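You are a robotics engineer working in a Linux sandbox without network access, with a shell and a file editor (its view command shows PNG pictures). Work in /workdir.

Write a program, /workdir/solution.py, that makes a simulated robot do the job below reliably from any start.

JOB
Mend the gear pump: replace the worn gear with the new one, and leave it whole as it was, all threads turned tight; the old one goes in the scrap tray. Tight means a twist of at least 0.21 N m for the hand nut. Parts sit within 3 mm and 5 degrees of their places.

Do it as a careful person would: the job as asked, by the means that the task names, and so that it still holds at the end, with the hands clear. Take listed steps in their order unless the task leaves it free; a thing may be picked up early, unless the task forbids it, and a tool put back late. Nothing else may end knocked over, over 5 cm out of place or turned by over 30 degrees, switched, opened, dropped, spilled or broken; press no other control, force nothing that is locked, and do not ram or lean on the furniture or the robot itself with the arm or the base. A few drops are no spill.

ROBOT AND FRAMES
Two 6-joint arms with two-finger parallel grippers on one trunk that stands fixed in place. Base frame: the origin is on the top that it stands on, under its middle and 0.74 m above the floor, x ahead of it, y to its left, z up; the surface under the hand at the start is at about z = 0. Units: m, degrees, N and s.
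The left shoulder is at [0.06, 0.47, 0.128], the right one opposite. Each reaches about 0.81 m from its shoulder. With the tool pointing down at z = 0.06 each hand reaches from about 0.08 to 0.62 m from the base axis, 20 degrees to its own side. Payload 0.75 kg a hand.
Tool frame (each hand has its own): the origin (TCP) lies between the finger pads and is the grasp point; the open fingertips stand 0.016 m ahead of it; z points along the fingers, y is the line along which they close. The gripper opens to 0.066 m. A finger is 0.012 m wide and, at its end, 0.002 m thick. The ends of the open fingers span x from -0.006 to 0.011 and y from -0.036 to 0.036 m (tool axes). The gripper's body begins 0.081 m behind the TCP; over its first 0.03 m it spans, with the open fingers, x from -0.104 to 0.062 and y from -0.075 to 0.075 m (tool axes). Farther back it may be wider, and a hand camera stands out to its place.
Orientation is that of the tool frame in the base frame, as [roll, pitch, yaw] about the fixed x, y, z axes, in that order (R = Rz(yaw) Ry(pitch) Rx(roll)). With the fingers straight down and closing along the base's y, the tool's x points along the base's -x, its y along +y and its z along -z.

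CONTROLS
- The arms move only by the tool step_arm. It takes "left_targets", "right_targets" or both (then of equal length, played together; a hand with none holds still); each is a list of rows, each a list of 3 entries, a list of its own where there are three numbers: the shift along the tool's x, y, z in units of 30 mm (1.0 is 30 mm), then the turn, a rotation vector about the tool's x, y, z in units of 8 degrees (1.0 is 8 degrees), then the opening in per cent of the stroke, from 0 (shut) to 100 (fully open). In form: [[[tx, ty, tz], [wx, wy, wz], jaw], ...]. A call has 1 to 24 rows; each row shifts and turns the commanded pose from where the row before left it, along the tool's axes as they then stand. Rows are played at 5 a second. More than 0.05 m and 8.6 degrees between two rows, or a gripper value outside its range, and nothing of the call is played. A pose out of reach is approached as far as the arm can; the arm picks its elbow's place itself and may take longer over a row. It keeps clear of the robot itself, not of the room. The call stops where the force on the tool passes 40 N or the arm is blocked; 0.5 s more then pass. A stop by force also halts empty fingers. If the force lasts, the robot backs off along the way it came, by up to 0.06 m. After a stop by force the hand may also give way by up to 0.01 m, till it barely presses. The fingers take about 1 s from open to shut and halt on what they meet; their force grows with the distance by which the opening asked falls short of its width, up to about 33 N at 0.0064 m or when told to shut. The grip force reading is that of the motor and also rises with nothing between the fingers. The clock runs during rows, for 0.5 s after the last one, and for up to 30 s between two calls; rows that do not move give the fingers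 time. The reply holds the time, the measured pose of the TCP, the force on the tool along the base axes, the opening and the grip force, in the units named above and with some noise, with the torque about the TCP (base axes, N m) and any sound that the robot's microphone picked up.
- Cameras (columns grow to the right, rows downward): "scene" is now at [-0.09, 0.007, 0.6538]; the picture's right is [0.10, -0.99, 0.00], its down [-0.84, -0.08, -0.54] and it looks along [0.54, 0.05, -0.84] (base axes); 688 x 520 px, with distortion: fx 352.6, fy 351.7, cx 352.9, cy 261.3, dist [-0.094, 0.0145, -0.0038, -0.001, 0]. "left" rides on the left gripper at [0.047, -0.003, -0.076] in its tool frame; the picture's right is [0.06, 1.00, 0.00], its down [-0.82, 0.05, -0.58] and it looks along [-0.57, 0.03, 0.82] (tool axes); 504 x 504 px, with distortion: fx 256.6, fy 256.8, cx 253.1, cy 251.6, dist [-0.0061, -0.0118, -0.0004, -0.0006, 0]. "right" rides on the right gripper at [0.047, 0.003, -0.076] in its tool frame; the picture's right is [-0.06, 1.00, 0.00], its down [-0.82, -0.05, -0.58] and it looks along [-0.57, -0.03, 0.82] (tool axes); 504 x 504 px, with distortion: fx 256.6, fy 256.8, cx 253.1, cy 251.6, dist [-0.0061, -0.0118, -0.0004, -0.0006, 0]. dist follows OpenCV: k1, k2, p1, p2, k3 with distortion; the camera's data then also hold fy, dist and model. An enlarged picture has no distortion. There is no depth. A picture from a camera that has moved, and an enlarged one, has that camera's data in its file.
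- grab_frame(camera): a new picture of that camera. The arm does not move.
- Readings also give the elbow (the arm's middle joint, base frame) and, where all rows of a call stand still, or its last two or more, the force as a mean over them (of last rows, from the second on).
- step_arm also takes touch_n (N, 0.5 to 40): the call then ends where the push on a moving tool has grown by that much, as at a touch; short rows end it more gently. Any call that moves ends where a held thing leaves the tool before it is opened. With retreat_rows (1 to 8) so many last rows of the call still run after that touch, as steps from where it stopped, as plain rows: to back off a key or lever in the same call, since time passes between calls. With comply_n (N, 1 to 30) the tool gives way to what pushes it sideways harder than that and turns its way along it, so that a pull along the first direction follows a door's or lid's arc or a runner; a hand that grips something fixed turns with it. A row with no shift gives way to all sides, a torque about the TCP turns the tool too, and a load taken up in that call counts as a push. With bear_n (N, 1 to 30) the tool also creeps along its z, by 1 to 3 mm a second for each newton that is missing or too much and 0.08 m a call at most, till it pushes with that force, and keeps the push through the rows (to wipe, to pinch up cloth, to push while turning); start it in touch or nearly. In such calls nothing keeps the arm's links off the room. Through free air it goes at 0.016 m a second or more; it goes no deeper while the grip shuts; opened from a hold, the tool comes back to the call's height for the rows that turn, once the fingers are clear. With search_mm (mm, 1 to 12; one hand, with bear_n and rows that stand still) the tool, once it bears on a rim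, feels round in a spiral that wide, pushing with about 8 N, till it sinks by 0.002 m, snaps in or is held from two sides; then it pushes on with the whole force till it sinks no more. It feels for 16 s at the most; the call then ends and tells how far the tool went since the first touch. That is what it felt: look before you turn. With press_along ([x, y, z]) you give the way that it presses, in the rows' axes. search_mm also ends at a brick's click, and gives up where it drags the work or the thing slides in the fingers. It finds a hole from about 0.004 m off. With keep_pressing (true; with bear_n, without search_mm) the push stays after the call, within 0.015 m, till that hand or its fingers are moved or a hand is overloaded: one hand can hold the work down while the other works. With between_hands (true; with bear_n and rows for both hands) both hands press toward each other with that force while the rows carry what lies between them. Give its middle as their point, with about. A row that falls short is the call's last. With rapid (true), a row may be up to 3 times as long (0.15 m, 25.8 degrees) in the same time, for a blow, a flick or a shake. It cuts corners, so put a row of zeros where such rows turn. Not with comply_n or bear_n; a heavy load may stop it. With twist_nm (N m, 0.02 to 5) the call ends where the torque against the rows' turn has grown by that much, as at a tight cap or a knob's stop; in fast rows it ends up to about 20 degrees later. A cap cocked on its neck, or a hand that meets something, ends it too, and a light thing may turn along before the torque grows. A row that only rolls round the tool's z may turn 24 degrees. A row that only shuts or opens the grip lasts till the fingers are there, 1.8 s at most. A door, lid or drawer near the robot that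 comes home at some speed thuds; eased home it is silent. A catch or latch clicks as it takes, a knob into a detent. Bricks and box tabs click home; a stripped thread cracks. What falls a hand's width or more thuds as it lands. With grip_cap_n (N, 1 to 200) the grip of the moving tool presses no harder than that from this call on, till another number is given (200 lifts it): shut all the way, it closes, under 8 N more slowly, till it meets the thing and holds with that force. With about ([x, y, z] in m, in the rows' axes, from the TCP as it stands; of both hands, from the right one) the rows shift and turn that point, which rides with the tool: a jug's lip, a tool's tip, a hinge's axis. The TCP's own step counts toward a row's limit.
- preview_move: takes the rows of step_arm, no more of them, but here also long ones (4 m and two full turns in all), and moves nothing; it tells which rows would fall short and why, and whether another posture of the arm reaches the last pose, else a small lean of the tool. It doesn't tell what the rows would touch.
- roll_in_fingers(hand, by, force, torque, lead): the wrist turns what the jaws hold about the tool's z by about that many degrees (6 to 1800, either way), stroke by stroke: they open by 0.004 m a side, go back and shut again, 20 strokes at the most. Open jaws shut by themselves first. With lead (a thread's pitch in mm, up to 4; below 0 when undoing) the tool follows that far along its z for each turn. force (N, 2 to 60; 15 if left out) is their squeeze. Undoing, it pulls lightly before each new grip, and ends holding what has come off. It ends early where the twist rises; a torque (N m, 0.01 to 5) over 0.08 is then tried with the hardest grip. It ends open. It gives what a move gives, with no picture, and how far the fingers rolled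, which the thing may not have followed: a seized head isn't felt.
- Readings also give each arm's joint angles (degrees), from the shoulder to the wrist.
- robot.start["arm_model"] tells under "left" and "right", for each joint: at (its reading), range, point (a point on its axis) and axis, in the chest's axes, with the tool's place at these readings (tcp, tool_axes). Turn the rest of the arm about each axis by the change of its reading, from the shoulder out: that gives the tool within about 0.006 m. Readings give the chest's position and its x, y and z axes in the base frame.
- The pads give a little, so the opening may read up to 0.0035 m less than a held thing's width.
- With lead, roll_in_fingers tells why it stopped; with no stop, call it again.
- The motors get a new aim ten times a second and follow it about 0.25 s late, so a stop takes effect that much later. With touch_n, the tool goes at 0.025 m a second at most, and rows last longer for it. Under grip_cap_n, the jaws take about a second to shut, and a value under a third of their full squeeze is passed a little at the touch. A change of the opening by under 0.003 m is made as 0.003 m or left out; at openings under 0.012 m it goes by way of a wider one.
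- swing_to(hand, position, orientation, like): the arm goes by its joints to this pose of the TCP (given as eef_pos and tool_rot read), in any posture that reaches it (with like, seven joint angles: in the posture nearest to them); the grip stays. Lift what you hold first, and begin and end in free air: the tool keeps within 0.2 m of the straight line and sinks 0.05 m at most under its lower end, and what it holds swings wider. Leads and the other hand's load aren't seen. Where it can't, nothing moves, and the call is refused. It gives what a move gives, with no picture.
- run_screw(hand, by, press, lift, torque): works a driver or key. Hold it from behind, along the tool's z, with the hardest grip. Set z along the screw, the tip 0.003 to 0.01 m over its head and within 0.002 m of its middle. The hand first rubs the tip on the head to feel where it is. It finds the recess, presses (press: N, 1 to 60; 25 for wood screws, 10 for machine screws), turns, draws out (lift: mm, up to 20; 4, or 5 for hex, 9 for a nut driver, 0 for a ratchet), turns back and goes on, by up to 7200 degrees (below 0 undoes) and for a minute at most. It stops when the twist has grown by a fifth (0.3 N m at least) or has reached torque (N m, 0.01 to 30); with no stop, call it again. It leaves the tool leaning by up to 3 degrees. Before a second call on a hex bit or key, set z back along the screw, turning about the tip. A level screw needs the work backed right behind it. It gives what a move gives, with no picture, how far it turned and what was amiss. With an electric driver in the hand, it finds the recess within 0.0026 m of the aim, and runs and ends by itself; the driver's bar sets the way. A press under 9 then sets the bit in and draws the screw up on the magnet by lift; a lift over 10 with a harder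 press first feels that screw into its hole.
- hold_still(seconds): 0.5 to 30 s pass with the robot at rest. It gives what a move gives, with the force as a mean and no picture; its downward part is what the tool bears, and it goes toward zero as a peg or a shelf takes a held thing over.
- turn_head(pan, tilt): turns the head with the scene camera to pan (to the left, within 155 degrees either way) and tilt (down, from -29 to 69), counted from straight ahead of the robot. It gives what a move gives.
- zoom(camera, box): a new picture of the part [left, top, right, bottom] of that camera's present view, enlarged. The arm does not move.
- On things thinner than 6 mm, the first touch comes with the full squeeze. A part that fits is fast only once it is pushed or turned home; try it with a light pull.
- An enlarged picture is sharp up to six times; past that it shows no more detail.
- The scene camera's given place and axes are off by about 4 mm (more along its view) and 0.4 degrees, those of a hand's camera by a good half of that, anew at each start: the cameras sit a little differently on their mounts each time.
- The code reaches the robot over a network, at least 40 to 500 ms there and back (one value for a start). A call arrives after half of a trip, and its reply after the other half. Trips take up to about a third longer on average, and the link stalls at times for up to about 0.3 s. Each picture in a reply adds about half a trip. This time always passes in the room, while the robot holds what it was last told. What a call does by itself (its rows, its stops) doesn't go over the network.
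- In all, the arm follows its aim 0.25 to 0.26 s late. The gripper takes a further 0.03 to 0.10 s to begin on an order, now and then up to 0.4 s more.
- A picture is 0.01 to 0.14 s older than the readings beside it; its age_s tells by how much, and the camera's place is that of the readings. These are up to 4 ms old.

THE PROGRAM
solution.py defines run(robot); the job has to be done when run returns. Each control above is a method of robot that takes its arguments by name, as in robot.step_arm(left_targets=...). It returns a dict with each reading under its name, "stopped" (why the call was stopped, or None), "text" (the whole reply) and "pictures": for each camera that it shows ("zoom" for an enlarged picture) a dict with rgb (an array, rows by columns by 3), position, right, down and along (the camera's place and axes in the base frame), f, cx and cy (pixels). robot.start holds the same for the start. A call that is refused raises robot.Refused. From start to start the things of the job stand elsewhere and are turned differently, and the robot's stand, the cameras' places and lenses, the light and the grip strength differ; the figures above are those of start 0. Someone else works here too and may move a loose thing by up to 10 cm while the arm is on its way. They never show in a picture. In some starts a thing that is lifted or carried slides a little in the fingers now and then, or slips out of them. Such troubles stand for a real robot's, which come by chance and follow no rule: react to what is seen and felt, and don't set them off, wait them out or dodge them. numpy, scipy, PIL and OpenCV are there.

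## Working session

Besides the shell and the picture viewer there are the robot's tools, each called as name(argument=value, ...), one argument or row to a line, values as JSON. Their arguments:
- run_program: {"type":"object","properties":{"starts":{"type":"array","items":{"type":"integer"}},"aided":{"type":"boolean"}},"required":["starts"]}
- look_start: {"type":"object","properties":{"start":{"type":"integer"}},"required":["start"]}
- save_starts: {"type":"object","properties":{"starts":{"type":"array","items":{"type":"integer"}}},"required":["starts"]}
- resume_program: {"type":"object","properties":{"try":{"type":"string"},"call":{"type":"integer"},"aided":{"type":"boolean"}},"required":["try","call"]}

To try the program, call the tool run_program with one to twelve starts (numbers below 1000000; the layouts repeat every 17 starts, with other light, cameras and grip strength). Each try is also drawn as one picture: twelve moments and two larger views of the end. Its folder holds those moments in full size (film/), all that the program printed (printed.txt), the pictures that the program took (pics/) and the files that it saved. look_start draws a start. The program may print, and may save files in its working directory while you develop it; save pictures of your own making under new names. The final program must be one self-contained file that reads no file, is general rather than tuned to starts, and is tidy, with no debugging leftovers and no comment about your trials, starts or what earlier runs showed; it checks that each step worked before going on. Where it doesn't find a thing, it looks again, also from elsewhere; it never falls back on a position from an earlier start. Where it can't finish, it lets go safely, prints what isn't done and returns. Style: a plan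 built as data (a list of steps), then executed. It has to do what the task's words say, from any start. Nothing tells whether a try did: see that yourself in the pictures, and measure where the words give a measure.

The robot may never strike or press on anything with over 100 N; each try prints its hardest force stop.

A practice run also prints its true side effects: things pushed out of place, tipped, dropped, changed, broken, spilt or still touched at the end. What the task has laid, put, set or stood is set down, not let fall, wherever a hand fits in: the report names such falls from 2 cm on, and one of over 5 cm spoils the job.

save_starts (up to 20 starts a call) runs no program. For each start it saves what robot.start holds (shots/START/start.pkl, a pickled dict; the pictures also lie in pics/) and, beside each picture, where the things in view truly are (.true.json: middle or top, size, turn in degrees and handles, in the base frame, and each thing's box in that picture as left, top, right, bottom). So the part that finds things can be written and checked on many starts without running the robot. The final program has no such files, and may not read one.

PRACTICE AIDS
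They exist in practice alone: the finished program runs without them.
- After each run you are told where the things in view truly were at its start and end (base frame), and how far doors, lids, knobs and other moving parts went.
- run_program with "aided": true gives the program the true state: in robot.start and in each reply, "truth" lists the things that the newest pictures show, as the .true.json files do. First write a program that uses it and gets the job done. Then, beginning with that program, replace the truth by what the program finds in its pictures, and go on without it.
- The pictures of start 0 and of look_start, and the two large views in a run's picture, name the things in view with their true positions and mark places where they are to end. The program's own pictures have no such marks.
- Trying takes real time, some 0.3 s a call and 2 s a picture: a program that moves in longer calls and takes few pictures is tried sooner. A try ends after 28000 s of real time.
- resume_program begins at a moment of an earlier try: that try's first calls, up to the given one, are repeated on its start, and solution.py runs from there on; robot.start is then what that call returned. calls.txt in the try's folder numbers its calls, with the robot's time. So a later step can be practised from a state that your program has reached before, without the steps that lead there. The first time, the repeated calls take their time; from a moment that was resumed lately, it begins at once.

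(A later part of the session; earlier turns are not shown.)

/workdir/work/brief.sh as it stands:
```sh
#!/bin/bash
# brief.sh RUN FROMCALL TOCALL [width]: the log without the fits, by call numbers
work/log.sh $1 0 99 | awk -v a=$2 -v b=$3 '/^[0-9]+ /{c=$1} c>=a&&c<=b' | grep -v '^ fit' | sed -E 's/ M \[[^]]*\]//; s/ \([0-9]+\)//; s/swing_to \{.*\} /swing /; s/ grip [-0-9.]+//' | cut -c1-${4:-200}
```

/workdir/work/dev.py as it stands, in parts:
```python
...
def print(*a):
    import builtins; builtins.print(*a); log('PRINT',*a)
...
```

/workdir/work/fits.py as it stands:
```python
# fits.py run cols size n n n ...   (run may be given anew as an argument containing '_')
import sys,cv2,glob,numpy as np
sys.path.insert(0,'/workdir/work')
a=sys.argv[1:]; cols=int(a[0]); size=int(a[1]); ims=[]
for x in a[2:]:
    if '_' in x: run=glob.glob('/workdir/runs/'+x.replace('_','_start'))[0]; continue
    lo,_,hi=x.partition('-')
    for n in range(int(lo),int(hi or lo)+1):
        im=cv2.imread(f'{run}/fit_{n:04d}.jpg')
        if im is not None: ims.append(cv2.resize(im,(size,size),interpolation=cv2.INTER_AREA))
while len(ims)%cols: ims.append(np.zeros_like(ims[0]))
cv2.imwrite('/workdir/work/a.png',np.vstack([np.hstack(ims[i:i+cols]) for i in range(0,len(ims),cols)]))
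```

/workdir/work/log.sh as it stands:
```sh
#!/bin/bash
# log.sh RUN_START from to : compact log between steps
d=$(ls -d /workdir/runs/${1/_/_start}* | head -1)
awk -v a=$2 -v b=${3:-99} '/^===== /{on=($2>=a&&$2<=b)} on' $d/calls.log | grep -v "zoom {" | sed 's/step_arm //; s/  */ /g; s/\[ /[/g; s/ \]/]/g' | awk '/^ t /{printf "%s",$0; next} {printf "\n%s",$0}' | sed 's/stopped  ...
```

```bash
cd /workdir; work/brief.sh 021_3 24 48 150 | grep -v '> travel'; echo ------; work/brief.sh 021_6 24 76 170 | grep -v '> travel' | head -90
```

```text
24 rows 2 d [0. 0. 0.] w [0. 0. 0.] jaw 0.0 t 34.2 F [2.3 -3.6 5.9] open 0.0 q5 -35.4 tip [-232.43 29.16 69.44] yaw -15.1 tilt [-0.61 -0.91]
 > measure_grip
PRINT shuffle gear: the fingers hold nothing
 > recover
 > let_go
25 rows 3 d [-0.12 0.47 -4.16] w [-0.05 -0.46 -0.03] jaw 26.0 t 35.9 F [-0.4 -1.3 1.] open 26.1 q5 -35.5 tip [-232.34 29.97 68.84] yaw -15.1 tilt [-0.
26 rows 5 d [-2.65 2.79 -53.58] w [-0.44 -0.83 -0.05] jaw 26.0 t 37.6 F [-1.3 0.8 -8.5] open 26.1 q5 -35.6 tip [-230.77 30.65 108.41] yaw -15.0 tilt [
 > take
 > locate
27 rows 5 d [2.07 -0.91 33.18] w [1.43 1.22 0.24] jaw 26.0 t 39.3 F [0.7 -2.9 6.5] open 26.1 q5 -36.1 tip [-233.15 30.5 97.3] yaw -15.5 tilt [-0.61 -0
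 recognise new gear False sup 0.11 tilt 1 centre [-245.07 12.16 21.03]
 TRUE new gear [-263. -12. 18.] yaw -66.0 tilt 126 [-0.016, 0.053]
 > search
 > inspect
30 rows 6 d [-26.75 47.3 2.17] w [-0.06 0.16 -0.14] jaw 26.0 t 42.1 F [2.1 -3.4 6.8] open 26.1 q5 -38.5 tip [-271.35 -7.9 96.41] yaw -15.3 tilt [-0.58
 > identify [-260.54 -13.26 0.] first fit 22
 recognise new gear False sup 0.52 tilt 87 centre [-266.84 -18.1 15.68]
 TRUE new gear [-263. -12. 18.] yaw -66.0 tilt 126 [-0.016, 0.053]
 > identify [-266.56 -10.03 0.] first fit 35
 recognise new gear False sup 0.52 tilt 87 centre [-266.84 -18.05 15.83]
 TRUE new gear [-263. -12. 18.] yaw -66.0 tilt 126 [-0.016, 0.053]
 > inspect
32 rows 16 d [23.41 -261.47 -53.49] w [0.69 0.05 60.19] jaw 26.0 t 54.4 F [6.7 -10.1 1.8] open 26.1 q5 -112.6 tip [-15.44 33.53 137.6] yaw -75.5 tilt 
 > identify [-12.87 31.07 47.9] first fit 48
 recognise new gear False sup 0.00 tilt 91 centre [-12.34 2.95 63.9]
 TRUE new gear [-263. -12. 18.] yaw -66.0 tilt 126 [-0.016, 0.053]
34 rows 16 d [-215.96 10.76 -63.64] w [0.25 -0.59 -75.4] jaw 26.0 t 62.1 F [-6.7 19.1 -10.1] open 26.1 q5 -21.8 tip [-225.98 27.92 209.14] yaw -0.5 ti
35 grab_frame {'camera': 'left'}
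37 rows 9 d [100.52 70.17 0.26] w [-0.65 0.55 0.13] jaw 26.0 t 65.1 F [10.4 -15.7 5.6] open 26.1 q5 -36.0 tip [-131.23 -42.96 197.62] yaw -0.4 tilt [0
38 grab_frame {'camera': 'left'}
40 rows 8 d [80.65 -69.64 -1.48] w [0.02 -0.1 0.08] jaw 26.0 t 68.2 F [7.2 -11.1 5.6] open 26.1 q5 -34.4 tip [-49.57 27.07 202.67] yaw -0.3 tilt [0.38
41 grab_frame {'camera': 'left'}
 > inspect
43 rows 6 d [4.2 -3.6 39.22] w [-0.02 0.04 15.13] jaw 26.0 t 70.6 F [5.9 -10.8 4.6] open 26.1 q5 -49.0 tip [-45.45 29.72 164.78] yaw -15.2 tilt [0.52 
 > identify [-41.65 27.88 75.] first fit 61
 recognise new gear False sup 0.34 tilt 90 centre [-13.11 16.98 102.1]
 TRUE new gear [-263. -12. 18.] yaw -66.0 tilt 126 [-0.016, 0.053]
PRINT shuffle gear: a part is nowhere to be seen
 > recover
 > let_go
45 rows 3 d [-1.53 -0.58 0.31] w [0.23 0.21 -0.03] jaw 32.1 t 75.2 F [2.7 -4. -0.3] open 32.0 q5 -49.0 tip [-45.07 30. 164.49] yaw -15.3 tilt [0.49 0.
46 rows 1 d [1.03 -0.5 0.12] w [0.04 0.18 -0.07] jaw 32.1 t 76.1 F [2.1 -1.9 -0.9] open 32.0 q5 -49.0 tip [-45.1 30. 164.38] yaw -15.3 tilt [0.39 0.18
 > take
 > locate
47 rows 11 d [-180.21 47.34 75.64] w [0.21 -1.04 0.11] jaw 26.0 t 79.0 F [1.6 -2.9 6.5] open 26.1 q5 -36.5 tip [-233.04 28.35 96.1] yaw -15.6 tilt [-0
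 recognise new gear False sup 0.07 tilt 0 centre [-244.31 16.79 24.8]
 TRUE new gear [-263. -12. 18.] yaw -66.0 tilt 126 [-0.016, 0.053]
 > search
 > inspect
------
24 rows 2 d [0. 0. 0.] w [0. 0. 0.] jaw 0.0 t 42.6 F [1. 0.1 6.] open 0.0 q5 -26.8 tip [-69.69 87.68 68.84] yaw -10.2 tilt [-0.67 0.08]
 > measure_grip
PRINT shuffle gear: the fingers hold nothing
 > recover
 > let_go
25 rows 3 d [-1.17 0.54 -4.44] w [-0.44 -0.63 0.08] jaw 26.0 t 44.4 F [2.1 -2.3 1.4] open 25.9 q5 -26.7 tip [-69.69 88.18 68.63] yaw -10.2 tilt [-0.57 0.08]
26 rows 5 d [-1.74 0.78 -51.15] w [-0.49 -0.7 -0.25] jaw 26.0 t 46.3 F [-0.1 -0.1 -9.9] open 25.9 q5 -26.5 tip [-68.44 88.34 112.91] yaw -10.3 tilt [-0.28 -0.01]
 > take
 > locate
27 rows 5 d [0.16 -0.43 30.07] w [0.44 1.37 4.84] jaw 26.0 t 48.3 F [1.3 -1. 6.1] open 25.9 q5 -30.8 tip [-71.06 87.2 96.35] yaw -14.6 tilt [-0.95 -0.33]
 recognise new gear False sup 0.15 tilt 1 centre [-82.4 91.14 27.22]
 TRUE new gear [-109. 102. 18.] yaw -106.0 tilt 126 [-0.016, 0.052]
 > search
 > inspect
30 rows 8 d [-25.07 -35.38 -0.32] w [-0.68 -0.02 -45.04] jaw 26.0 t 52.3 F [2.2 -1.3 6.8] open 25.9 q5 19.1 tip [-114.68 100.73 96.59] yaw 30.1 tilt [-0.96 -0.22]
 > identify [-109.72 105.86 0.] first fit 24
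 recognise new gear True sup 0.82 tilt 125 centre [-111.51 104.2 21.39]
 TRUE new gear [-109. 102. 18.] yaw -106.0 tilt 126 [-0.016, 0.052]
 > reach_round
32 rows 14 d [-28.28 -8.27 9.15] w [-6.24 30.14 94.5] jaw 48.4 t 60.6 F [-0.2 -2.8 6.8] open 48.0 q5 -44.9 tip [-111.14 103.52 81.05] yaw -63.4 tilt [12.49 -27.1]
33 rows 3 d [-16.84 -3.71 31.01] w [0.51 0.61 0.31] jaw 48.4 t 62.1 F [-0.4 -3. 6.7] open 48.0 q5 -42.0 tip [-109.44 101.98 43.56] yaw -64.0 tilt [13.22 -27.11]
 recognise new gear True sup 0.93 tilt 126 centre [-112.42 106.57 18.16]
 TRUE new gear [-109. 102. 18.] yaw -106.0 tilt 126 [-0.016, 0.052]
35 rows 1 d [-5.94 0.25 -2.33] w [-0.04 -0.16 -0.13] jaw 48.4 t 64.0 F [1.2 13.8 0.5] open 48.0 q5 -41.4 tip [-109.63 105.4 38.52] yaw -64.4 tilt [13.57 -27.27]
36 rows 1 d [5.82 3.35 -8.07] w [-0.97 -0.97 -1.2] jaw 48.4 t 65.1 F [-0.1 1.9 -9.4] open 48.0 q5 -41.0 tip [-109.37 105.4 38.82] yaw -63.9 tilt [13.77 -27.27]
37 rows 5 d [-18.94 -6.39 36.31] w [1.04 1.12 1.3] jaw 48.4 t 67.0 F [-4.5 5.9 36.6] open 46.9 q5 -36.9 tip [-116.68 99.9 30.03] yaw -60.9 tilt [11.61 -28.49]
38 rows 3 d [-2.46 -3.08 0.24] w [0.42 -0.34 0.72] jaw 48.4 t 69.0 F [-0.5 -3.5 3.8] open 47.7 q5 -36.3 tip [-117.25 99.71 29.95] yaw -60.5 tilt [11.32 -28.74]
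 STOP row 3 (left hand): the force on the tool passed its limit at 40 N (the readings are from after the stop)
39 swing t 70.0 F [1. 4.4 0
PRINT shuffle gear: row 3 (left hand): the force on the tool passed its limit at 40 N (the readings are from after the stop)
 > recover
 > let_go
40 rows 3 d [-0.01 -0.04 -0.13] w [0.05 0.01 -0.08] jaw 53.8 t 71.7 F [0.8 3.2 -0.2] open 53.9 q5 -36.2 tip [-117.36 100.24 30.25] yaw -60.3 tilt [11.29 -28.69]
41 rows 7 d [46.9 14.17 -79.54] w [-0.57 -0.76 -0.71] jaw 53.8 t 74.0 F [1. -0.1 -9.5] open 53.9 q5 -44.9 tip [-118.12 100.88 114.31] yaw -60.7 tilt [11.8 -28.56]
 > take
 > locate
 > inspect
42 rows 14 d [-2.06 5.7 32.97] w [29.92 15.14 -106.25] jaw 48.4 t 77.7 F [2.2 -7.5 4.4] open 49.0 q5 34.8 tip [-115.51 103.17 93.39] yaw 45.0 tilt [-0.21 -0.36]
 > identify [-112.73 102.88 0.] first fit 38
 recognise new gear True sup 0.82 tilt 124 centre [-114.11 103.29 20.54]
 TRUE new gear [-111. 101. 18.] yaw -100.0 tilt 124 [-0.015, 0.05]
 > reach_round
44 rows 15 d [-26.84 -5.77 10.55] w [-7.47 29.95 115.03] jaw 48.4 t 86.2 F [-0.4 -2.6 7.1] open 49.0 q5 -48.7 tip [-115.64 103.51 81.75] yaw -69.1 tilt [9.93 -28.18]
45 rows 3 d [-17.04 -4.35 32.31] w [0.77 0.57 0.4] jaw 48.4 t 87.7 F [-1.7 -2.9 6.5] open 49.0 q5 -45.0 tip [-113.45 103.08 42.83] yaw -69.5 tilt [10.63 -28.2]
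 recognise new gear True sup 0.90 tilt 125 centre [-115.07 105.57 17.98]
 TRUE new gear [-111. 101. 18.] yaw -100.0 tilt 124 [-0.015, 0.05]
47 rows 5 d [-20.96 -2.7 24.37] w [-0.38 -0.02 0.65] jaw 48.4 t 90.4 F [-0.9 -3.3 6.] open 49.0 q5 -41.3 tip [-114.17 104.45 11.07] yaw -69.7 tilt [10.57 -28.62]
 > close_on
48 rows 3 d [2.56 3.05 -6.04] w [-0.52 -0.43 -0.8] jaw 0.0 t 92.1 F [-0.4 1.6 0.1] open 34.7 q5 -41.3 tip [-114.09 104.55 10.77] yaw -69.8 tilt [10.52 -28.63]
 > lift
49 rows 4 d [12.37 4.94 -23.82] w [-0.78 -0.64 -0.66] jaw 0.0 t 93.8 F [1.7 1.7 -10.7] open 34.7 q5 -43.4 tip [-113.87 104.9 30.35] yaw -69.7 tilt [10.83 -28.66]
 > measure_grip
 recognise new gear True sup 0.91 tilt 124 centre [-114.91 106.14 36.16]
 TRUE new gear [-111. 102. 37.] yaw -99.0 tilt 124 [0.005, 0.07]
 > free_spot
 > lay_down
52 rows 23 d [-7.38 112.63 -7.66] w [-33.24 -42.51 93.94] jaw 0.0 t 101.1 F [1.4 -2.7 5.9] open 34.7 q5 -152.7 tip [-51.25 255.94 50.48] yaw -150.6 tilt [32.3 19.11]
 > measure_grip
 recognise new gear True sup 0.92 tilt 51 centre [-56.16 253.15 53.17]
 TRUE new gear [-50. 249. 56.] yaw 57.0 tilt 51 [0.022, 0.089]
54 rows 5 d [12.15 0.47 18.06] w [-0.05 -1.11 -0.4] jaw 0.0 t 103.9 F [-0.1 -3.8 5.1] open 34.7 q5 -153.6 tip [-48.67 257.07 28.83] yaw -150.1 tilt [32.84 19.43]
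55 {'touch_n': 8} rows 11 d [15.46 1.11 17.9] w [0.31 -0.06 0.12] jaw 0.0 t 106.8 F [0.3 -2. -0.6] open 34.7 q5 -154.5 tip [-49.02 256.51 14.42] yaw -150.1 tilt [32.84 19
 STOP row 10 (left hand): the force on the tool changed by as much as was asked
56 swing t 107.9 F [-0.2
 > let_go
57 rows 3 d [0.06 -0.15 0.53] w [0.05 -0.1 -0.03] jaw 56.4 t 109.7 F [-0.3 -0.3 0.1] open 56.8 q5 -154.5 tip [-49.38 256.38 14.5] yaw -150.1 tilt [32.78 19.64]
58 rows 4 d [-30.11 -3.01 -39.69] w [-0.31 1.17 0.1] jaw 56.4 t 111.5 F [-0.3 1.4 -9.8] open 56.8 q5 -152.2 tip [-50.47 255.64 57.59] yaw -150.1 tilt [32.81 19.62]
 > locate
 > inspect
59 rows 17 d [-30.76 -6.06 -14.18] w [-23.4 -35.45 -135.51] jaw 48.4 t 115.9 F [-0.2 -6.7 4.3] open 48.8 q5 2.9 tip [-60.19 254.18 94.79] yaw -14.9 tilt [-0.38 0.11]
 > identify [-56.15 252.96 0.] first fit 54
 recognise new gear True sup 0.94 tilt 48 centre [-55.67 254.85 22.47]
 TRUE new gear [-49. 249. 20.] yaw 56.0 tilt 48 [-0.013, 0.054]
 > reach_round
61 rows 13 d [15.79 4.46 11.2] w [7.76 -25.24 -44.44] jaw 48.4 t 124.0 F [0.9 -0.7 8.7] open 48.8 q5 82.6 tip [-63.64 251.78 84.04] yaw 30.4 tilt [-22.74 -12.41]
62 rows 3 d [16.68 4.51 31.35] w [-0.89 0.5 0.5] jaw 48.4 t 125.5 F [-1.7 0.2 8.3] open 48.8 q5 88.9 tip [-61.09 250.86 47.41] yaw 30.0 tilt [-22.19 -12.55]
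 recognise new gear True sup 0.99 tilt 48 centre [-54.12 258.53 23.27]
 TRUE new gear [-49. 249. 20.] yaw 56.0 tilt 48 [-0.013, 0.054]
64 rows 1 d [-0.43 -6. -4.5] w [0.07 -0.46 -0.19] jaw 48.4 t 127.5 F [6.9 9.2 -1.5] open 48.8 q5 90.2 tip [-60.8 253.64 47.04] yaw 30.0 tilt [-21.96 -13.01]
65 rows 5 d [16.8 4. 28.2] w [0.11 0.4 0.35] jaw 48.4 t 129.4 F [-0.7 -0.2 7.8] open 48.8 q5 99.2 tip [-61.54 255.45 18.64] yaw 30.4 tilt [-22.21 -12.9]
66 rows 1 d [-2.53 0.38 -1.43] w [0.39 -0.31 0.24] jaw 48.4 t 130.4 F [-5. -5.3 3.] open 48.8 q5 99.1 tip [-61.17 254.65 17.56] yaw 29.5 tilt [-22.38 -12.9]
 > close_on
67 rows 3 d [-1.65 -2.97 -2.62] w [0.4 -0.32 -0.42] jaw 0.0 t 132.3 F [-1.6 -2.6 0.3] open 34.7 q5 98.9 tip [-60.66 254.54 17.25] yaw 29.6 tilt [-22.29 -12.89]
 > lift
68 rows 4 d [-13.15 -4.53 -22.53] w [0.9 -0.47 -0.78] jaw 0.0 t 134.7 F [1. -2.3 -0.2] open 0.0 q5 93.3 tip [-60.8 255.26 40.86] yaw 30.0 tilt [-22.92 -12.63]
 STOP row 4 (left hand): the held thing left the tool
69 swing t 135.9 F [-1.1 
PRINT shuffle gear: row 4 (left hand): the held thing left the tool
 > recover
 > let_go
```

```bash
cd /workdir; work/brief.sh 021_4 24 135 170 | grep -E "recognise|TRUE|PRINT|STOP|> (ident|close|lay|free)|^(11[3-9]|12|13)" | cut -c1-170; python3 work/fits.py 5 330 021_3 21-35 >/dev/null
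```

```text
PRINT shuffle gear: the fingers hold nothing
 recognise new gear False sup 0.05 tilt 0 centre [-154.83 115.57 25.22]
 TRUE new gear [-153. 237. 18.] yaw -106.0 tilt 126 [-0.014, 0.051]
 > identify [-156.24 226.6 0.] first fit 22
 recognise new gear True sup 0.91 tilt 126 centre [-156.61 228.91 19.68]
 TRUE new gear [-153. 237. 18.] yaw -106.0 tilt 126 [-0.014, 0.051]
 recognise new gear True sup 0.84 tilt 126 centre [-156.82 231.04 18.61]
 TRUE new gear [-153. 237. 18.] yaw -106.0 tilt 126 [-0.014, 0.051]
 > close_on
 recognise new gear True sup 0.93 tilt 124 centre [-154.92 231.26 37.2]
 TRUE new gear [-150. 237. 37.] yaw -107.0 tilt 123 [0.005, 0.07]
 > free_spot
 > lay_down
 recognise new gear True sup 0.87 tilt 91 centre [-89.81 91.04 52.27]
 TRUE new gear [-89. 95. 51.] yaw -267.0 tilt 91 [0.029, 0.073]
 STOP row 9 (left hand): the force on the tool changed by as much as was asked
 > identify [-96.37 91.54 0.] first fit 38
 recognise new gear True sup 0.85 tilt 90 centre [-91.97 93.75 20.12]
 TRUE new gear [-92. 99. 17.] yaw 90.0 tilt 90 [-0.005, 0.04]
 recognise new gear True sup 0.88 tilt 91 centre [-91.15 93.63 18.46]
 TRUE new gear [-92. 99. 17.] yaw 90.0 tilt 90 [-0.005, 0.04]
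 > close_on
 recognise new gear True sup 0.98 tilt 90 centre [-91.62 92.66 40.09]
 TRUE new gear [-91. 97. 40.] yaw 90.0 tilt 90 [0.017, 0.062]
 > free_spot
 > lay_down
 recognise new gear True sup 0.97 tilt 51 centre [-92.55 176.9 56.1]
 TRUE new gear [-90. 182. 56.] yaw 26.0 tilt 51 [0.023, 0.088]
 STOP row 9 (left hand): the force on the tool changed by as much as was asked
 > identify [-93.29 178.53 0.] first fit 54
 recognise new gear True sup 0.91 tilt 48 centre [-91.61 177.58 20.9]
 TRUE new gear [-89. 183. 20.] yaw 25.0 tilt 48 [-0.013, 0.054]
 recognise new gear True sup 0.95 tilt 48 centre [-91.07 177.34 19.83]
 TRUE new gear [-89. 183. 20.] yaw 25.0 tilt 48 [-0.013, 0.054]
 > close_on
 recognise new gear True sup 1.00 tilt 48 centre [-92.12 178.05 42.27]
 TRUE new gear [-90. 184. 43.] yaw 25.0 tilt 48 [0.01, 0.076]
 > free_spot
 > lay_down
 recognise new gear True sup 1.00 tilt 1 centre [-95.32 263.29 59.01]
 TRUE new gear [-90. 269. 59.] yaw 17.0 tilt 1 [0.033, 0.084]
 STOP row 8 (left hand): the force on the tool changed by as much as was asked
 recognise new gear True sup 0.97 tilt 0 centre [-91.15 261.61 24.34]
 TRUE new gear [-86. 268. 25.] yaw 16.0 tilt 0 [0.0, 0.05]
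 recognise new gear True sup 0.96 tilt 0 centre [-91.03 261.71 24.36]
 TRUE new gear [-86. 268. 25.] yaw 16.0 tilt 0 [0.0, 0.05]
 > close_on
 recognise new gear True sup 0.99 tilt 1 centre [-91.72 261.76 45.69]
 TRUE new gear [-87. 268. 46.] yaw 16.0 tilt 0 [0.021, 0.072]
 > free_spot
 > lay_down
 recognise new gear True sup 0.99 tilt 2 centre [-49.37 86.18 59.41]
 TRUE new gear [-49. 89. 59.] yaw 36.0 tilt 1 [0.034, 0.085]
 STOP row 8 (left hand): the force on the tool changed by as much as was asked
 recognise new gear True sup 0.97 tilt 0 centre [-47.61 87.65 25.28]
 TRUE new gear [-47. 91. 25.] yaw 36.0 tilt 0 [0.0, 0.05]
PRINT step 1 shuffle gear ok call 101 t 149.6 real 376
PRINT checkpoint 2 at call 102
 recognise new gear True sup 0.97 tilt 0 centre [-47.91 87.45 25.28]
 TRUE new gear [-47. 91. 25.] yaw 36.0 tilt 0 [0.0, 0.05]
 recognise new gear True sup 1.00 tilt 0 centre [-47.31 87.59 25.32]
 TRUE new gear [-47. 91. 25.] yaw 36.0 tilt 0 [0.0, 0.05]
 > close_on
 recognise new gear True sup 1.00 tilt 1 centre [-47.75 86.43 47.47]
 TRUE new gear [-47. 90. 47.] yaw 36.0 tilt 1 [0.022, 0.073]
 > free_spot
 > lay_down
PRINT injected drop of new gear call 113
114 rows 13 d [-66.56 15.92 -0.56] w [0.1 0.21 0.01] jaw 18.5 t 164.7 F [1.4 -2.5 7.3] open 18.5 q5 -33.9 tip [-123.47 82.64 70.28] yaw -15.0 tilt [-1.38 -1.11]
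115 rows 2 d [0. 0. 0.] w [0. 0. 0.] jaw 0.0 t 166.0 F [-0.4 0.3 3.3] open 0.0 q5 -33.9 tip [-123.27 82.75 69.48] yaw -15.0 tilt [-1.38 -1.11]
PRINT shuffle gear: the fingers hold nothing
116 rows 3 d [-0.32 0.92 -4.28] w [-0.59 -0.53 -0.27] jaw 26.0 t 167.6 F [2.1 -4.2 1.4] open 25.9 q5 -33.9 tip [-122.91 82.52 69.38] yaw -15.0 tilt [-1.3 -1.22]
117 rows 5 d [-2.55 3.86 -51.86] w [-0.72 -0.69 -0.18] jaw 26.0 t 169.1 F [-1.1 0.9 -8.8] open 25.9 q5 -34.2 tip [-122.03 82.67 112.74] yaw -15.1 tilt [-1.33 -1.15]
118 rows 5 d [2.41 -1.71 31.35] w [2.03 1.86 0.22] jaw 26.0 t 170.8 F [-0.4 -2.9 6.4] open 25.9 q5 -34.7 tip [-122.93 82.13 94.78] yaw -15.2 tilt [-0.65 -0.39]
 recognise new gear False sup 0.05 tilt 1 centre [-134.86 81.2 25.6]
 TRUE new gear [13. 140. 18.] yaw 64.0 tilt 90 [-0.002, 0.038]
121 rows 9 d [129.85 -55.01 -6.55] w [-0.25 0.1 -30.1] jaw 26.0 t 173.8 F [1.8 0.7 7.5] open 25.9 q5 -4.0 tip [5.21 139.29 96.21] yaw 14.9 tilt [-1.02 -0.4]
 > identify [8.66 139.47 0.] first fit 79
 recognise new gear True sup 0.80 tilt 90 centre [10.74 138.48 20.01]
 TRUE new gear [13. 140. 18.] yaw 64.0 tilt 90 [-0.002, 0.038]
123 rows 8 d [-3.45 -3.76 17.19] w [0.84 -0.37 40.76] jaw 48.4 t 181.0 F [0.5 -0.3 7.2] open 47.9 q5 -43.9 tip [3.72 140.08 77.57] yaw -25.5 tilt [-1.05 -0.53]
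124 rows 3 d [1.61 -2.76 34.68] w [0.79 0.64 0.09] jaw 48.4 t 182.2 F [-0.6 -1.7 8.] open 47.9 q5 -43.9 tip [5.85 140.59 43.29] yaw -25.4 tilt [-0.3 -0.14]
 recognise new gear True sup 0.87 tilt 90 centre [10.98 137.72 18.77]
 TRUE new gear [13. 140. 18.] yaw 64.0 tilt 90 [-0.002, 0.038]
126 rows 6 d [0.51 -0.01 31.62] w [0.06 0.05 0.16] jaw 48.4 t 184.2 F [-0.9 -0.7 8.2] open 47.9 q5 -44.0 tip [4.89 140.24 26.84] yaw -25.4 tilt [-0.29 -0.19]
127 rows 3 d [0.58 -0.39 0.8] w [0.15 0.04 -0.09] jaw 48.4 t 185.4 F [-2.9 -1.8 7.2] open 47.9 q5 -44.2 tip [5.67 139.69 27.61] yaw -25.4 tilt [-0.29 -0.18]
128 rows 3 d [-0.17 -1.1 0.78] w [0.09 0.07 0.34] jaw 48.4 t 186.5 F [0.8 -0.7 7.2] open 47.9 q5 -44.8 tip [5.89 140.78 29.22] yaw -25.9 tilt [-0.1 0.07]
 > close_on
129 rows 3 d [-1.77 2.66 -22.26] w [-0.82 -0.81 -0.06] jaw 0.0 t 188.3 F [2.1 -0.8 -9.9] open 0.0 q5 -44.7 tip [8.69 142.41 44.98] yaw -26.0 tilt [0.16 0.22]
PRINT shuffle gear: the fingers did not close on the part
130 rows 3 d [1.96 -2.15 -16.09] w [0.2 0.2 0.01] jaw 6.0 t 189.7 F [0. -4.5 -7.8] open 5.9 q5 -44.5 tip [10.16 143.49 62.15] yaw -26.1 tilt [0.2 0.12]
131 rows 5 d [-0.23 1.46 -75.99] w [-1.02 -0.71 -0.13] jaw 6.0 t 191.2 F [-0.6 -1.5 -8.8] open 5.9 q5 -44.7 tip [10.44 142.75 135.12] yaw -26.0 tilt [-0.52 -0.15]
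132 rows 7 d [-4.04 2.78 30.69] w [0.3 0.87 -40.96] jaw 48.4 t 193.2 F [-1. -0.6 8.2] open 48.3 q5 -4.6 tip [3.96 137.13 113.75] yaw 15.0 tilt [-1.01 -0.47]
PRINT shuffle gear: the arm fell short of a pose
133 rows 3 d [-1.88 0.33 -23.97] w [-0.15 -1.1 -0.12] jaw 54.3 t 194.6 F [2.2 -0.8 -8.2] open 54.2 q5 -4.2 tip [4.83 137.78 128.71] yaw 15.1 tilt [-0.59 -0.43]
134 rows 2 d [0.37 -0.02 -15.06] w [-0.11 0.4 -0.19] jaw 54.3 t 195.6 F [-0.3 -1. -9.4] open 54.2 q5 -4.1 tip [5.83 138.5 143.04] yaw 15.1 tilt [-0.68 -0.46]
135 rows 6 d [1.64 -0.37 39.] w [0.26 0.7 0.31] jaw 48.4 t 197.4 F [0. -0.5 6.5] open 48.3 q5 -4.7 tip [4.55 136.14 111.73] yaw 15.1 tilt [-1.07 -0.6]
PRINT shuffle gear: the arm fell short of a pose
PRINT step 2 shuffle gear FAILED call 135 t 197.4 real 472
```

View /workdir/work/a.png

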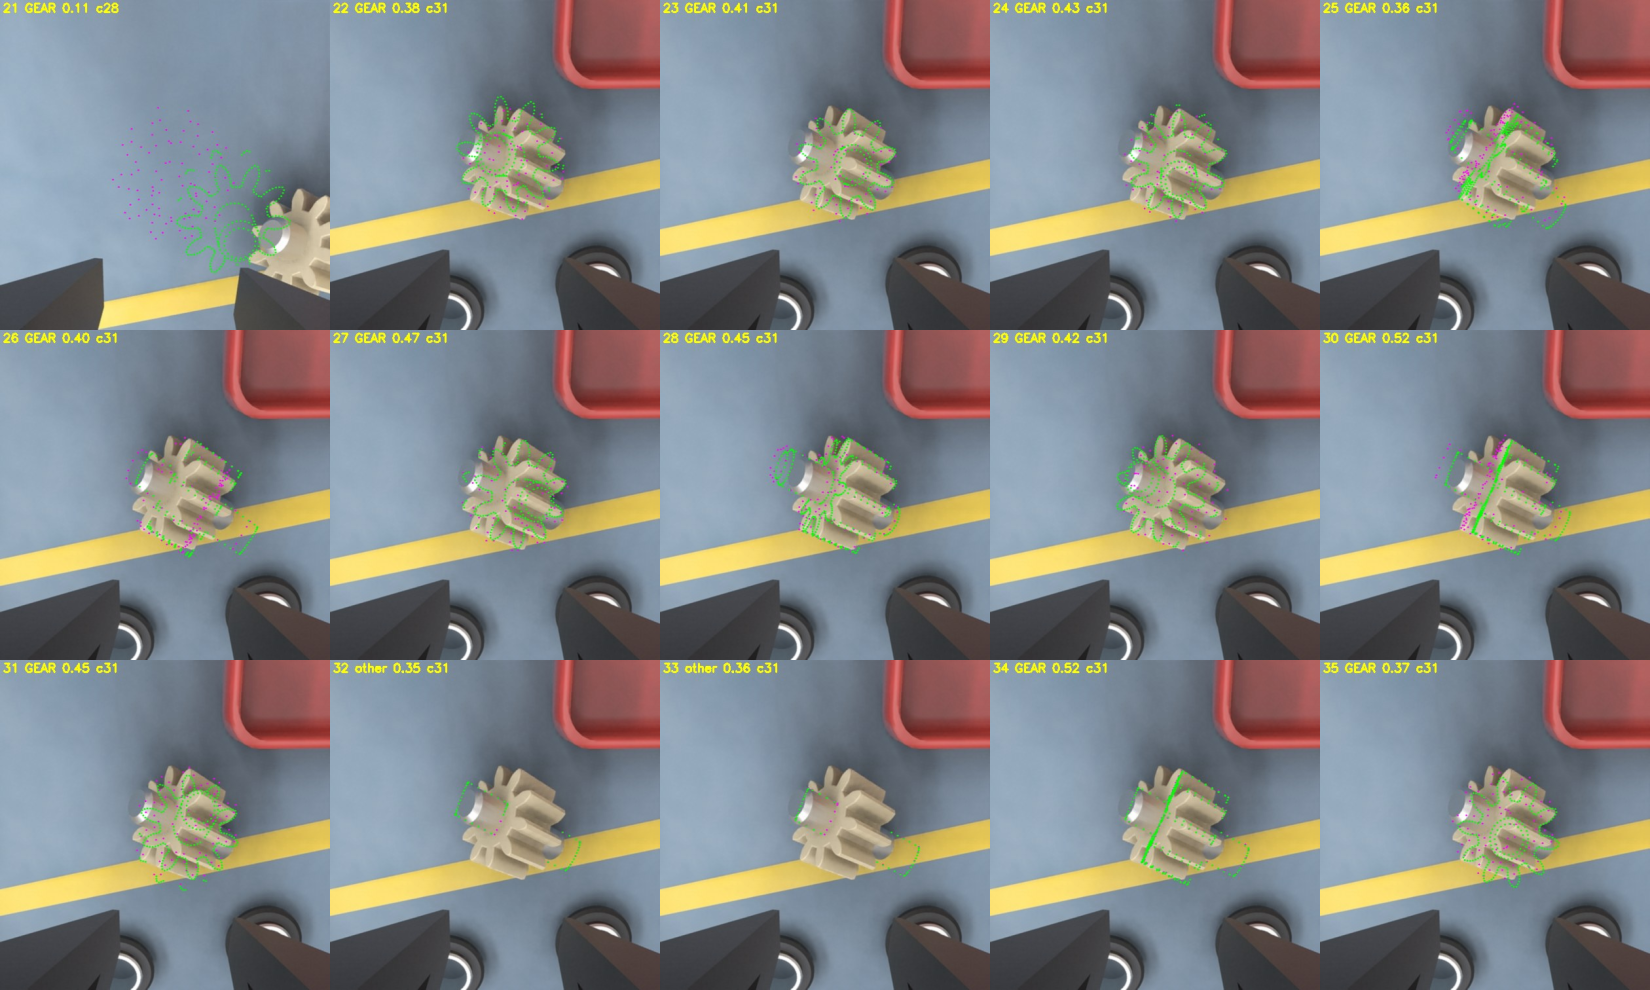

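```bash
cd /workdir; sed -n 120,128p runs/021_start4/calls.txt | cut -c1-200; cat > solution.py <<'E'
def run(robot):
    rows=[[[0,0,0.2],[0,0,0],73]]*6
    print('PREVIEW',robot.preview_move(left_targets=rows))
    r=robot.step_arm(left_targets=rows)
    print({k:v for k,v in r.items() if k not in('pictures','truth') and 'right' not in k})
    r=robot.step_arm(left_targets=[[[0,0,-0.2],[0,0,0],73]]*6)
    print(r['text'][:400])
    print('PREVIEW',robot.preview_move(left_targets=[[[0,0,-0.2],[0,0,0],73]]*2))
E
```

```text
120 171.3 s zoom
121 173.8 s step_arm
122 173.8 s zoom
123 181.0 s step_arm
124 182.2 s step_arm
125 182.2 s zoom
126 184.2 s step_arm
127 185.4 s step_arm
128 186.5 s step_arm
```

resume_program(
  try="021_start4",
  call=125,
  aided=true,
)

```text
start 4: the program ran to its end; ended at 186 s after 4 calls; force stops 0; side effects: none; picture: runs/022_start4/film.png
truly, at the start (base frame, m): new gear middle [0.326, 0.478, 0.025], turned 168.0 degrees; wear plate middle [0.26, 0.322, 0.052], turned -90.0 degrees; bearing plate middle [0.26, 0.322, 0.061], turned -90.0 degrees; pump cover middle [0.26, 0.322, 0.077], turned -90.0 degrees; hand nut middle [0.26, 0.368, 0.084], turned -90.0 degrees; hand nut middle [0.26, 0.276, 0.084], turned -90.0 degrees; scrap tray top [0.222, 0.119, 0.004], turned -58.0 degrees; stirrer gland middle [0.262, -0.619, 0.077], turned -90.0 degrees; stem thermometer middle [0.2, -0.619, 0.049], turned -90.0 degrees; leaflet middle [0.564, 0.203, 0.133], turned -85.0 degrees; leaflet middle [0.539, -0.258, 0.133], turned -90.0 degrees; head plate middle [0.152, -0.745, 0.022], turned 90.0 degrees
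truly, at the end (base frame, m): new gear middle [0.12, 0.335, 0.018], turned 154.0 degrees; wear plate middle [0.26, 0.322, 0.052], turned -90.0 degrees; bearing plate middle [0.26, 0.322, 0.061], turned -90.0 degrees; pump cover middle [0.26, 0.322, 0.077], turned -90.0 degrees; hand nut middle [0.26, 0.368, 0.084], turned -90.0 degrees; hand nut middle [0.26, 0.276, 0.084], turned -90.0 degrees; scrap tray top [0.223, 0.117, 0.004], turned -58.0 degrees; scrap tray middle [0.223, 0.117, 0.018], turned -58.0 degrees; stirrer gland middle [0.262, -0.619, 0.077], turned -90.0 degrees; stem thermometer middle [0.2, -0.619, 0.049], turned -90.0 degrees; centring ring middle [0.226, -0.002, 0.007], turned -90.0 degrees; centring ring middle [0.298, -0.002, 0.007], turned -90.0 degrees; leaflet middle [0.539, -0.258, 0.133], turned -90.0 degrees; centring ring middle [0.37, -0.002, 0.007], turned -90.0 degrees; hose nozzle middle [0.24, -0.072, 0.024], turned -90.0 degrees; head plate middle [0.152, -0.745, 0.022], turned 90.0 degrees
.0, -1.0, 62.6, -43.9]
left_elbow: [0.0202, 0.5779, 0.4121]
right_eef_pos: [0.3008, -0.47, 0.3263]
right_tool_rot: [-179.7, -0.4, 179.9]
right_contact_force: [-0
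PREVIEW {'stopped': None, 'text': 'every row is in reach', 'every row is in reach': '', 'truth': [{'name': 'new gear', 'centre': [0.12, 0.335, 0.018], 'size': [0.036, 0.034, 0.05], 'yaw': 154.0, 'tilt': 90, 'foot_top_z': [-0.002, 0.038]}, {'name': 'wear plate', 'centre': [0.26, 0.322, 0.052], 'size': [0.114, 0.048, 0.008], 'yaw': -90.0, 'tilt': 0, 'foot_top_z': [0.048, 0.056]}, {'name': 'bearing plate', 'centre': [0.26, 0.322, 0.061], 'size': [0.114, 0.051, 0.01], 'yaw': -90.0, 'tilt': 0, 'foot_top_z': [0.056, 0.066]}, {'name': 'pump cover', 'centre': [0.26, 0.322, 0.077], 'size': [0.114, 0.054, 0.021], 'yaw': -90.0, 'tilt': 0, 'foot_top_z': [0.066, 0.087]}, {'name': 'hand nut', 'centre': [0.26, 0.368, 0.084], 'size': [0.03, 0.03, 0.017], 'yaw': -90.0, 'tilt': 0, 'foot_top_z': [0.075, 0.092]}, {'name': 'hand nut', 'centre': [0.26, 0.276, 0.084], 'size': [0.03, 0.03, 0.017], 'yaw': -90.0, 'tilt': 0, 'foot_top_z': [0.075, 0.092]}, {'name': 'scrap tray', 'top': [0.223, 0.117, 0.004], 'size': [0.124, 0.104], 'yaw': -58.0}, {'name': 'scrap tray', 'centre': [0.223, 0.117, 0.018], 'size': [0.13, 0.11, 0.035], 'yaw': -58.0, 'tilt': 0, 'foot_top_z': [0.0, 0.035]}, {'name': 'stirrer gland', 'centre': [0.262, -0.619, 0.077], 'size': [0.026, 0.026, 0.046], 'yaw': -90.0, 'tilt': 0, 'foot_top_z': [0.054, 0.1]}, {'name': 'stem thermometer', 'centre': [0.2, -0.619, 0.049], 'size': [0.034, 0.034, 0.09], 'yaw': -90.0, 'tilt': 0, 'foot_top_z': [0.004, 0.094]}, {'name': 'centring ring', 'centre': [0.226, -0.002, 0.007], 'size': [0.036, 0.036, 0.014], 'yaw': -90.0, 'tilt': 0, 'foot_top_z': [0.0, 0.014]}, {'name': 'centring ring', 'centre': [0.298, -0.002, 0.007], 'size': [0.036, 0.036, 0.014], 'yaw': -90.0, 'tilt': 0, 'foot_top_z': [0.0, 0.014]}, {'name': 'leaflet', 'centre': [0.539, -0.258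, 0.133], 'size': [0.42, 0.193, 0.265], 'yaw': -90.0, 'tilt': 0, 'foot_top_z': [0.0, 0.265]}, {'name': 'centring ring', 'centre': [0.37, -0.002, 0.007], 'size': [0.036, 0.036, 0.014], 'yaw': -90.0, 'tilt': 0, 'foot_top_z': [0.0, 0.014]}, {'name': 'hose nozzle', 'centre': [0.24, -0.072, 0.024], 'size': [0.036, 0.036, 0.048], 'yaw': -90.0, 'tilt': 0, 'foot_top_z': [0.0, 0.048]}, {'name': 'head plate', 'centre': [0.152, -0.745, 0.022], 'size': [0.147, 0.144, 0.044], 'yaw': 90.0, 'tilt': 0, 'foot_top_z': [0.0, 0.044]}], 'pictures': {}}
```

```bash
cd /workdir; sed "s/'truth'.*//" runs/022_start4/printed.txt | cut -c1-1100
```

```text
PREVIEW {'stopped': None, 'text': "left hand would fall short: row 3, 4, 5, 6 (row 3: the arm would meet the robot's body; short by 0.003 m and 0.0 degrees; no clear posture reaches the last pose from here; it does with the tool turned by [6.0, 14.0, 0.0] degrees about the base axes)", 'left hand would fall short': "row 3, 4, 5, 6 (row 3: the arm would meet the robot's body; short by 0.003 m and 0.0 degrees; no clear posture reaches the last pose from here; it does with the tool turned by [6.0, 14.0, 0.0] degrees about the base axes)", 
{'stopped': None, 'text': "t: 183.7\nleft_eef_pos: [0.1168, 0.3247, 0.0442]\nleft_tool_rot: [178.6, 0.3, 66.0]\nleft_contact_force: [2.2, -0.4, 7.9]\nleft_moment: [0.34, 0.07, -0.01]\nleft_opening: 0.0479\nleft_grasp_force: 0.1\nleft_joint angles: [69.7, -28.5, 0.0, 154.5, -1.0, 52.9, -43.8]\nleft_elbow: [0.0279, 0.5551, 0.4198]\nleft hand out of reach, approached as far as the arm can: row 4 (row 4: the arm would meet the robot's body; short by 0.006 m and 0.0 degrees)\nright_eef_pos: [0.3008, -0.47, 0.3263]\nright_tool_rot: [-179.7, -0.4, 179.9]\nright_contact_force: [-0.1, -0.5, 0.3]\nright_moment: [0.03, -0.01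, -0.02]\nright_opening: 0.0661\nright_grasp_force: 0.1\nright_joint angles: [0.2, -19.2, 0.0, 90.7, -0.3, 108.9, 0.2]\nright_elbow: [0.018, -0.47, 0.431]\nleft joints allow a turn about the tool's z of: [10.0, -70.0]\nchest position: [-0.0, -0.0001, 0.128]\nchest axes: [[1.0, 0.0, 0.0], [0.0, 1.0, 0.0], [0.0, 0.0, 1.0]]\nhead pan, tilt: [32.6, 57.2]", 't': 183.7, 'left_eef_pos': [0.1168, 0.3247, 0.0442], 'left_tool_rot': [178.6, 0.3, 66.0], 'left_contact_force': [2.2, -0.4,
t: 185.4
left_eef_pos: [0.1147, 0.3304, 0.0726]
left_tool_rot: [179.6, -0.8, 65.9]
left_contact_force: [2.0, -0.9, -9.5]
left_moment: [-0.3, -0.18, -0.11]
left_opening: 0.0479
left_grasp_force: 0.1
left_joint angles: [69.8, -33.3, 0.0, 151.0, -1.0, 62.6, -43.9]
left_elbow: [0.0202, 0.5779, 0.4121]
right_eef_pos: [0.3008, -0.47, 0.3263]
right_tool_rot: [-179.7, -0.4, 179.9]
right_contact_force: [-0
PREVIEW {'stopped': None, 'text': 'every row is in reach', 'every row is in reach': '', 
```

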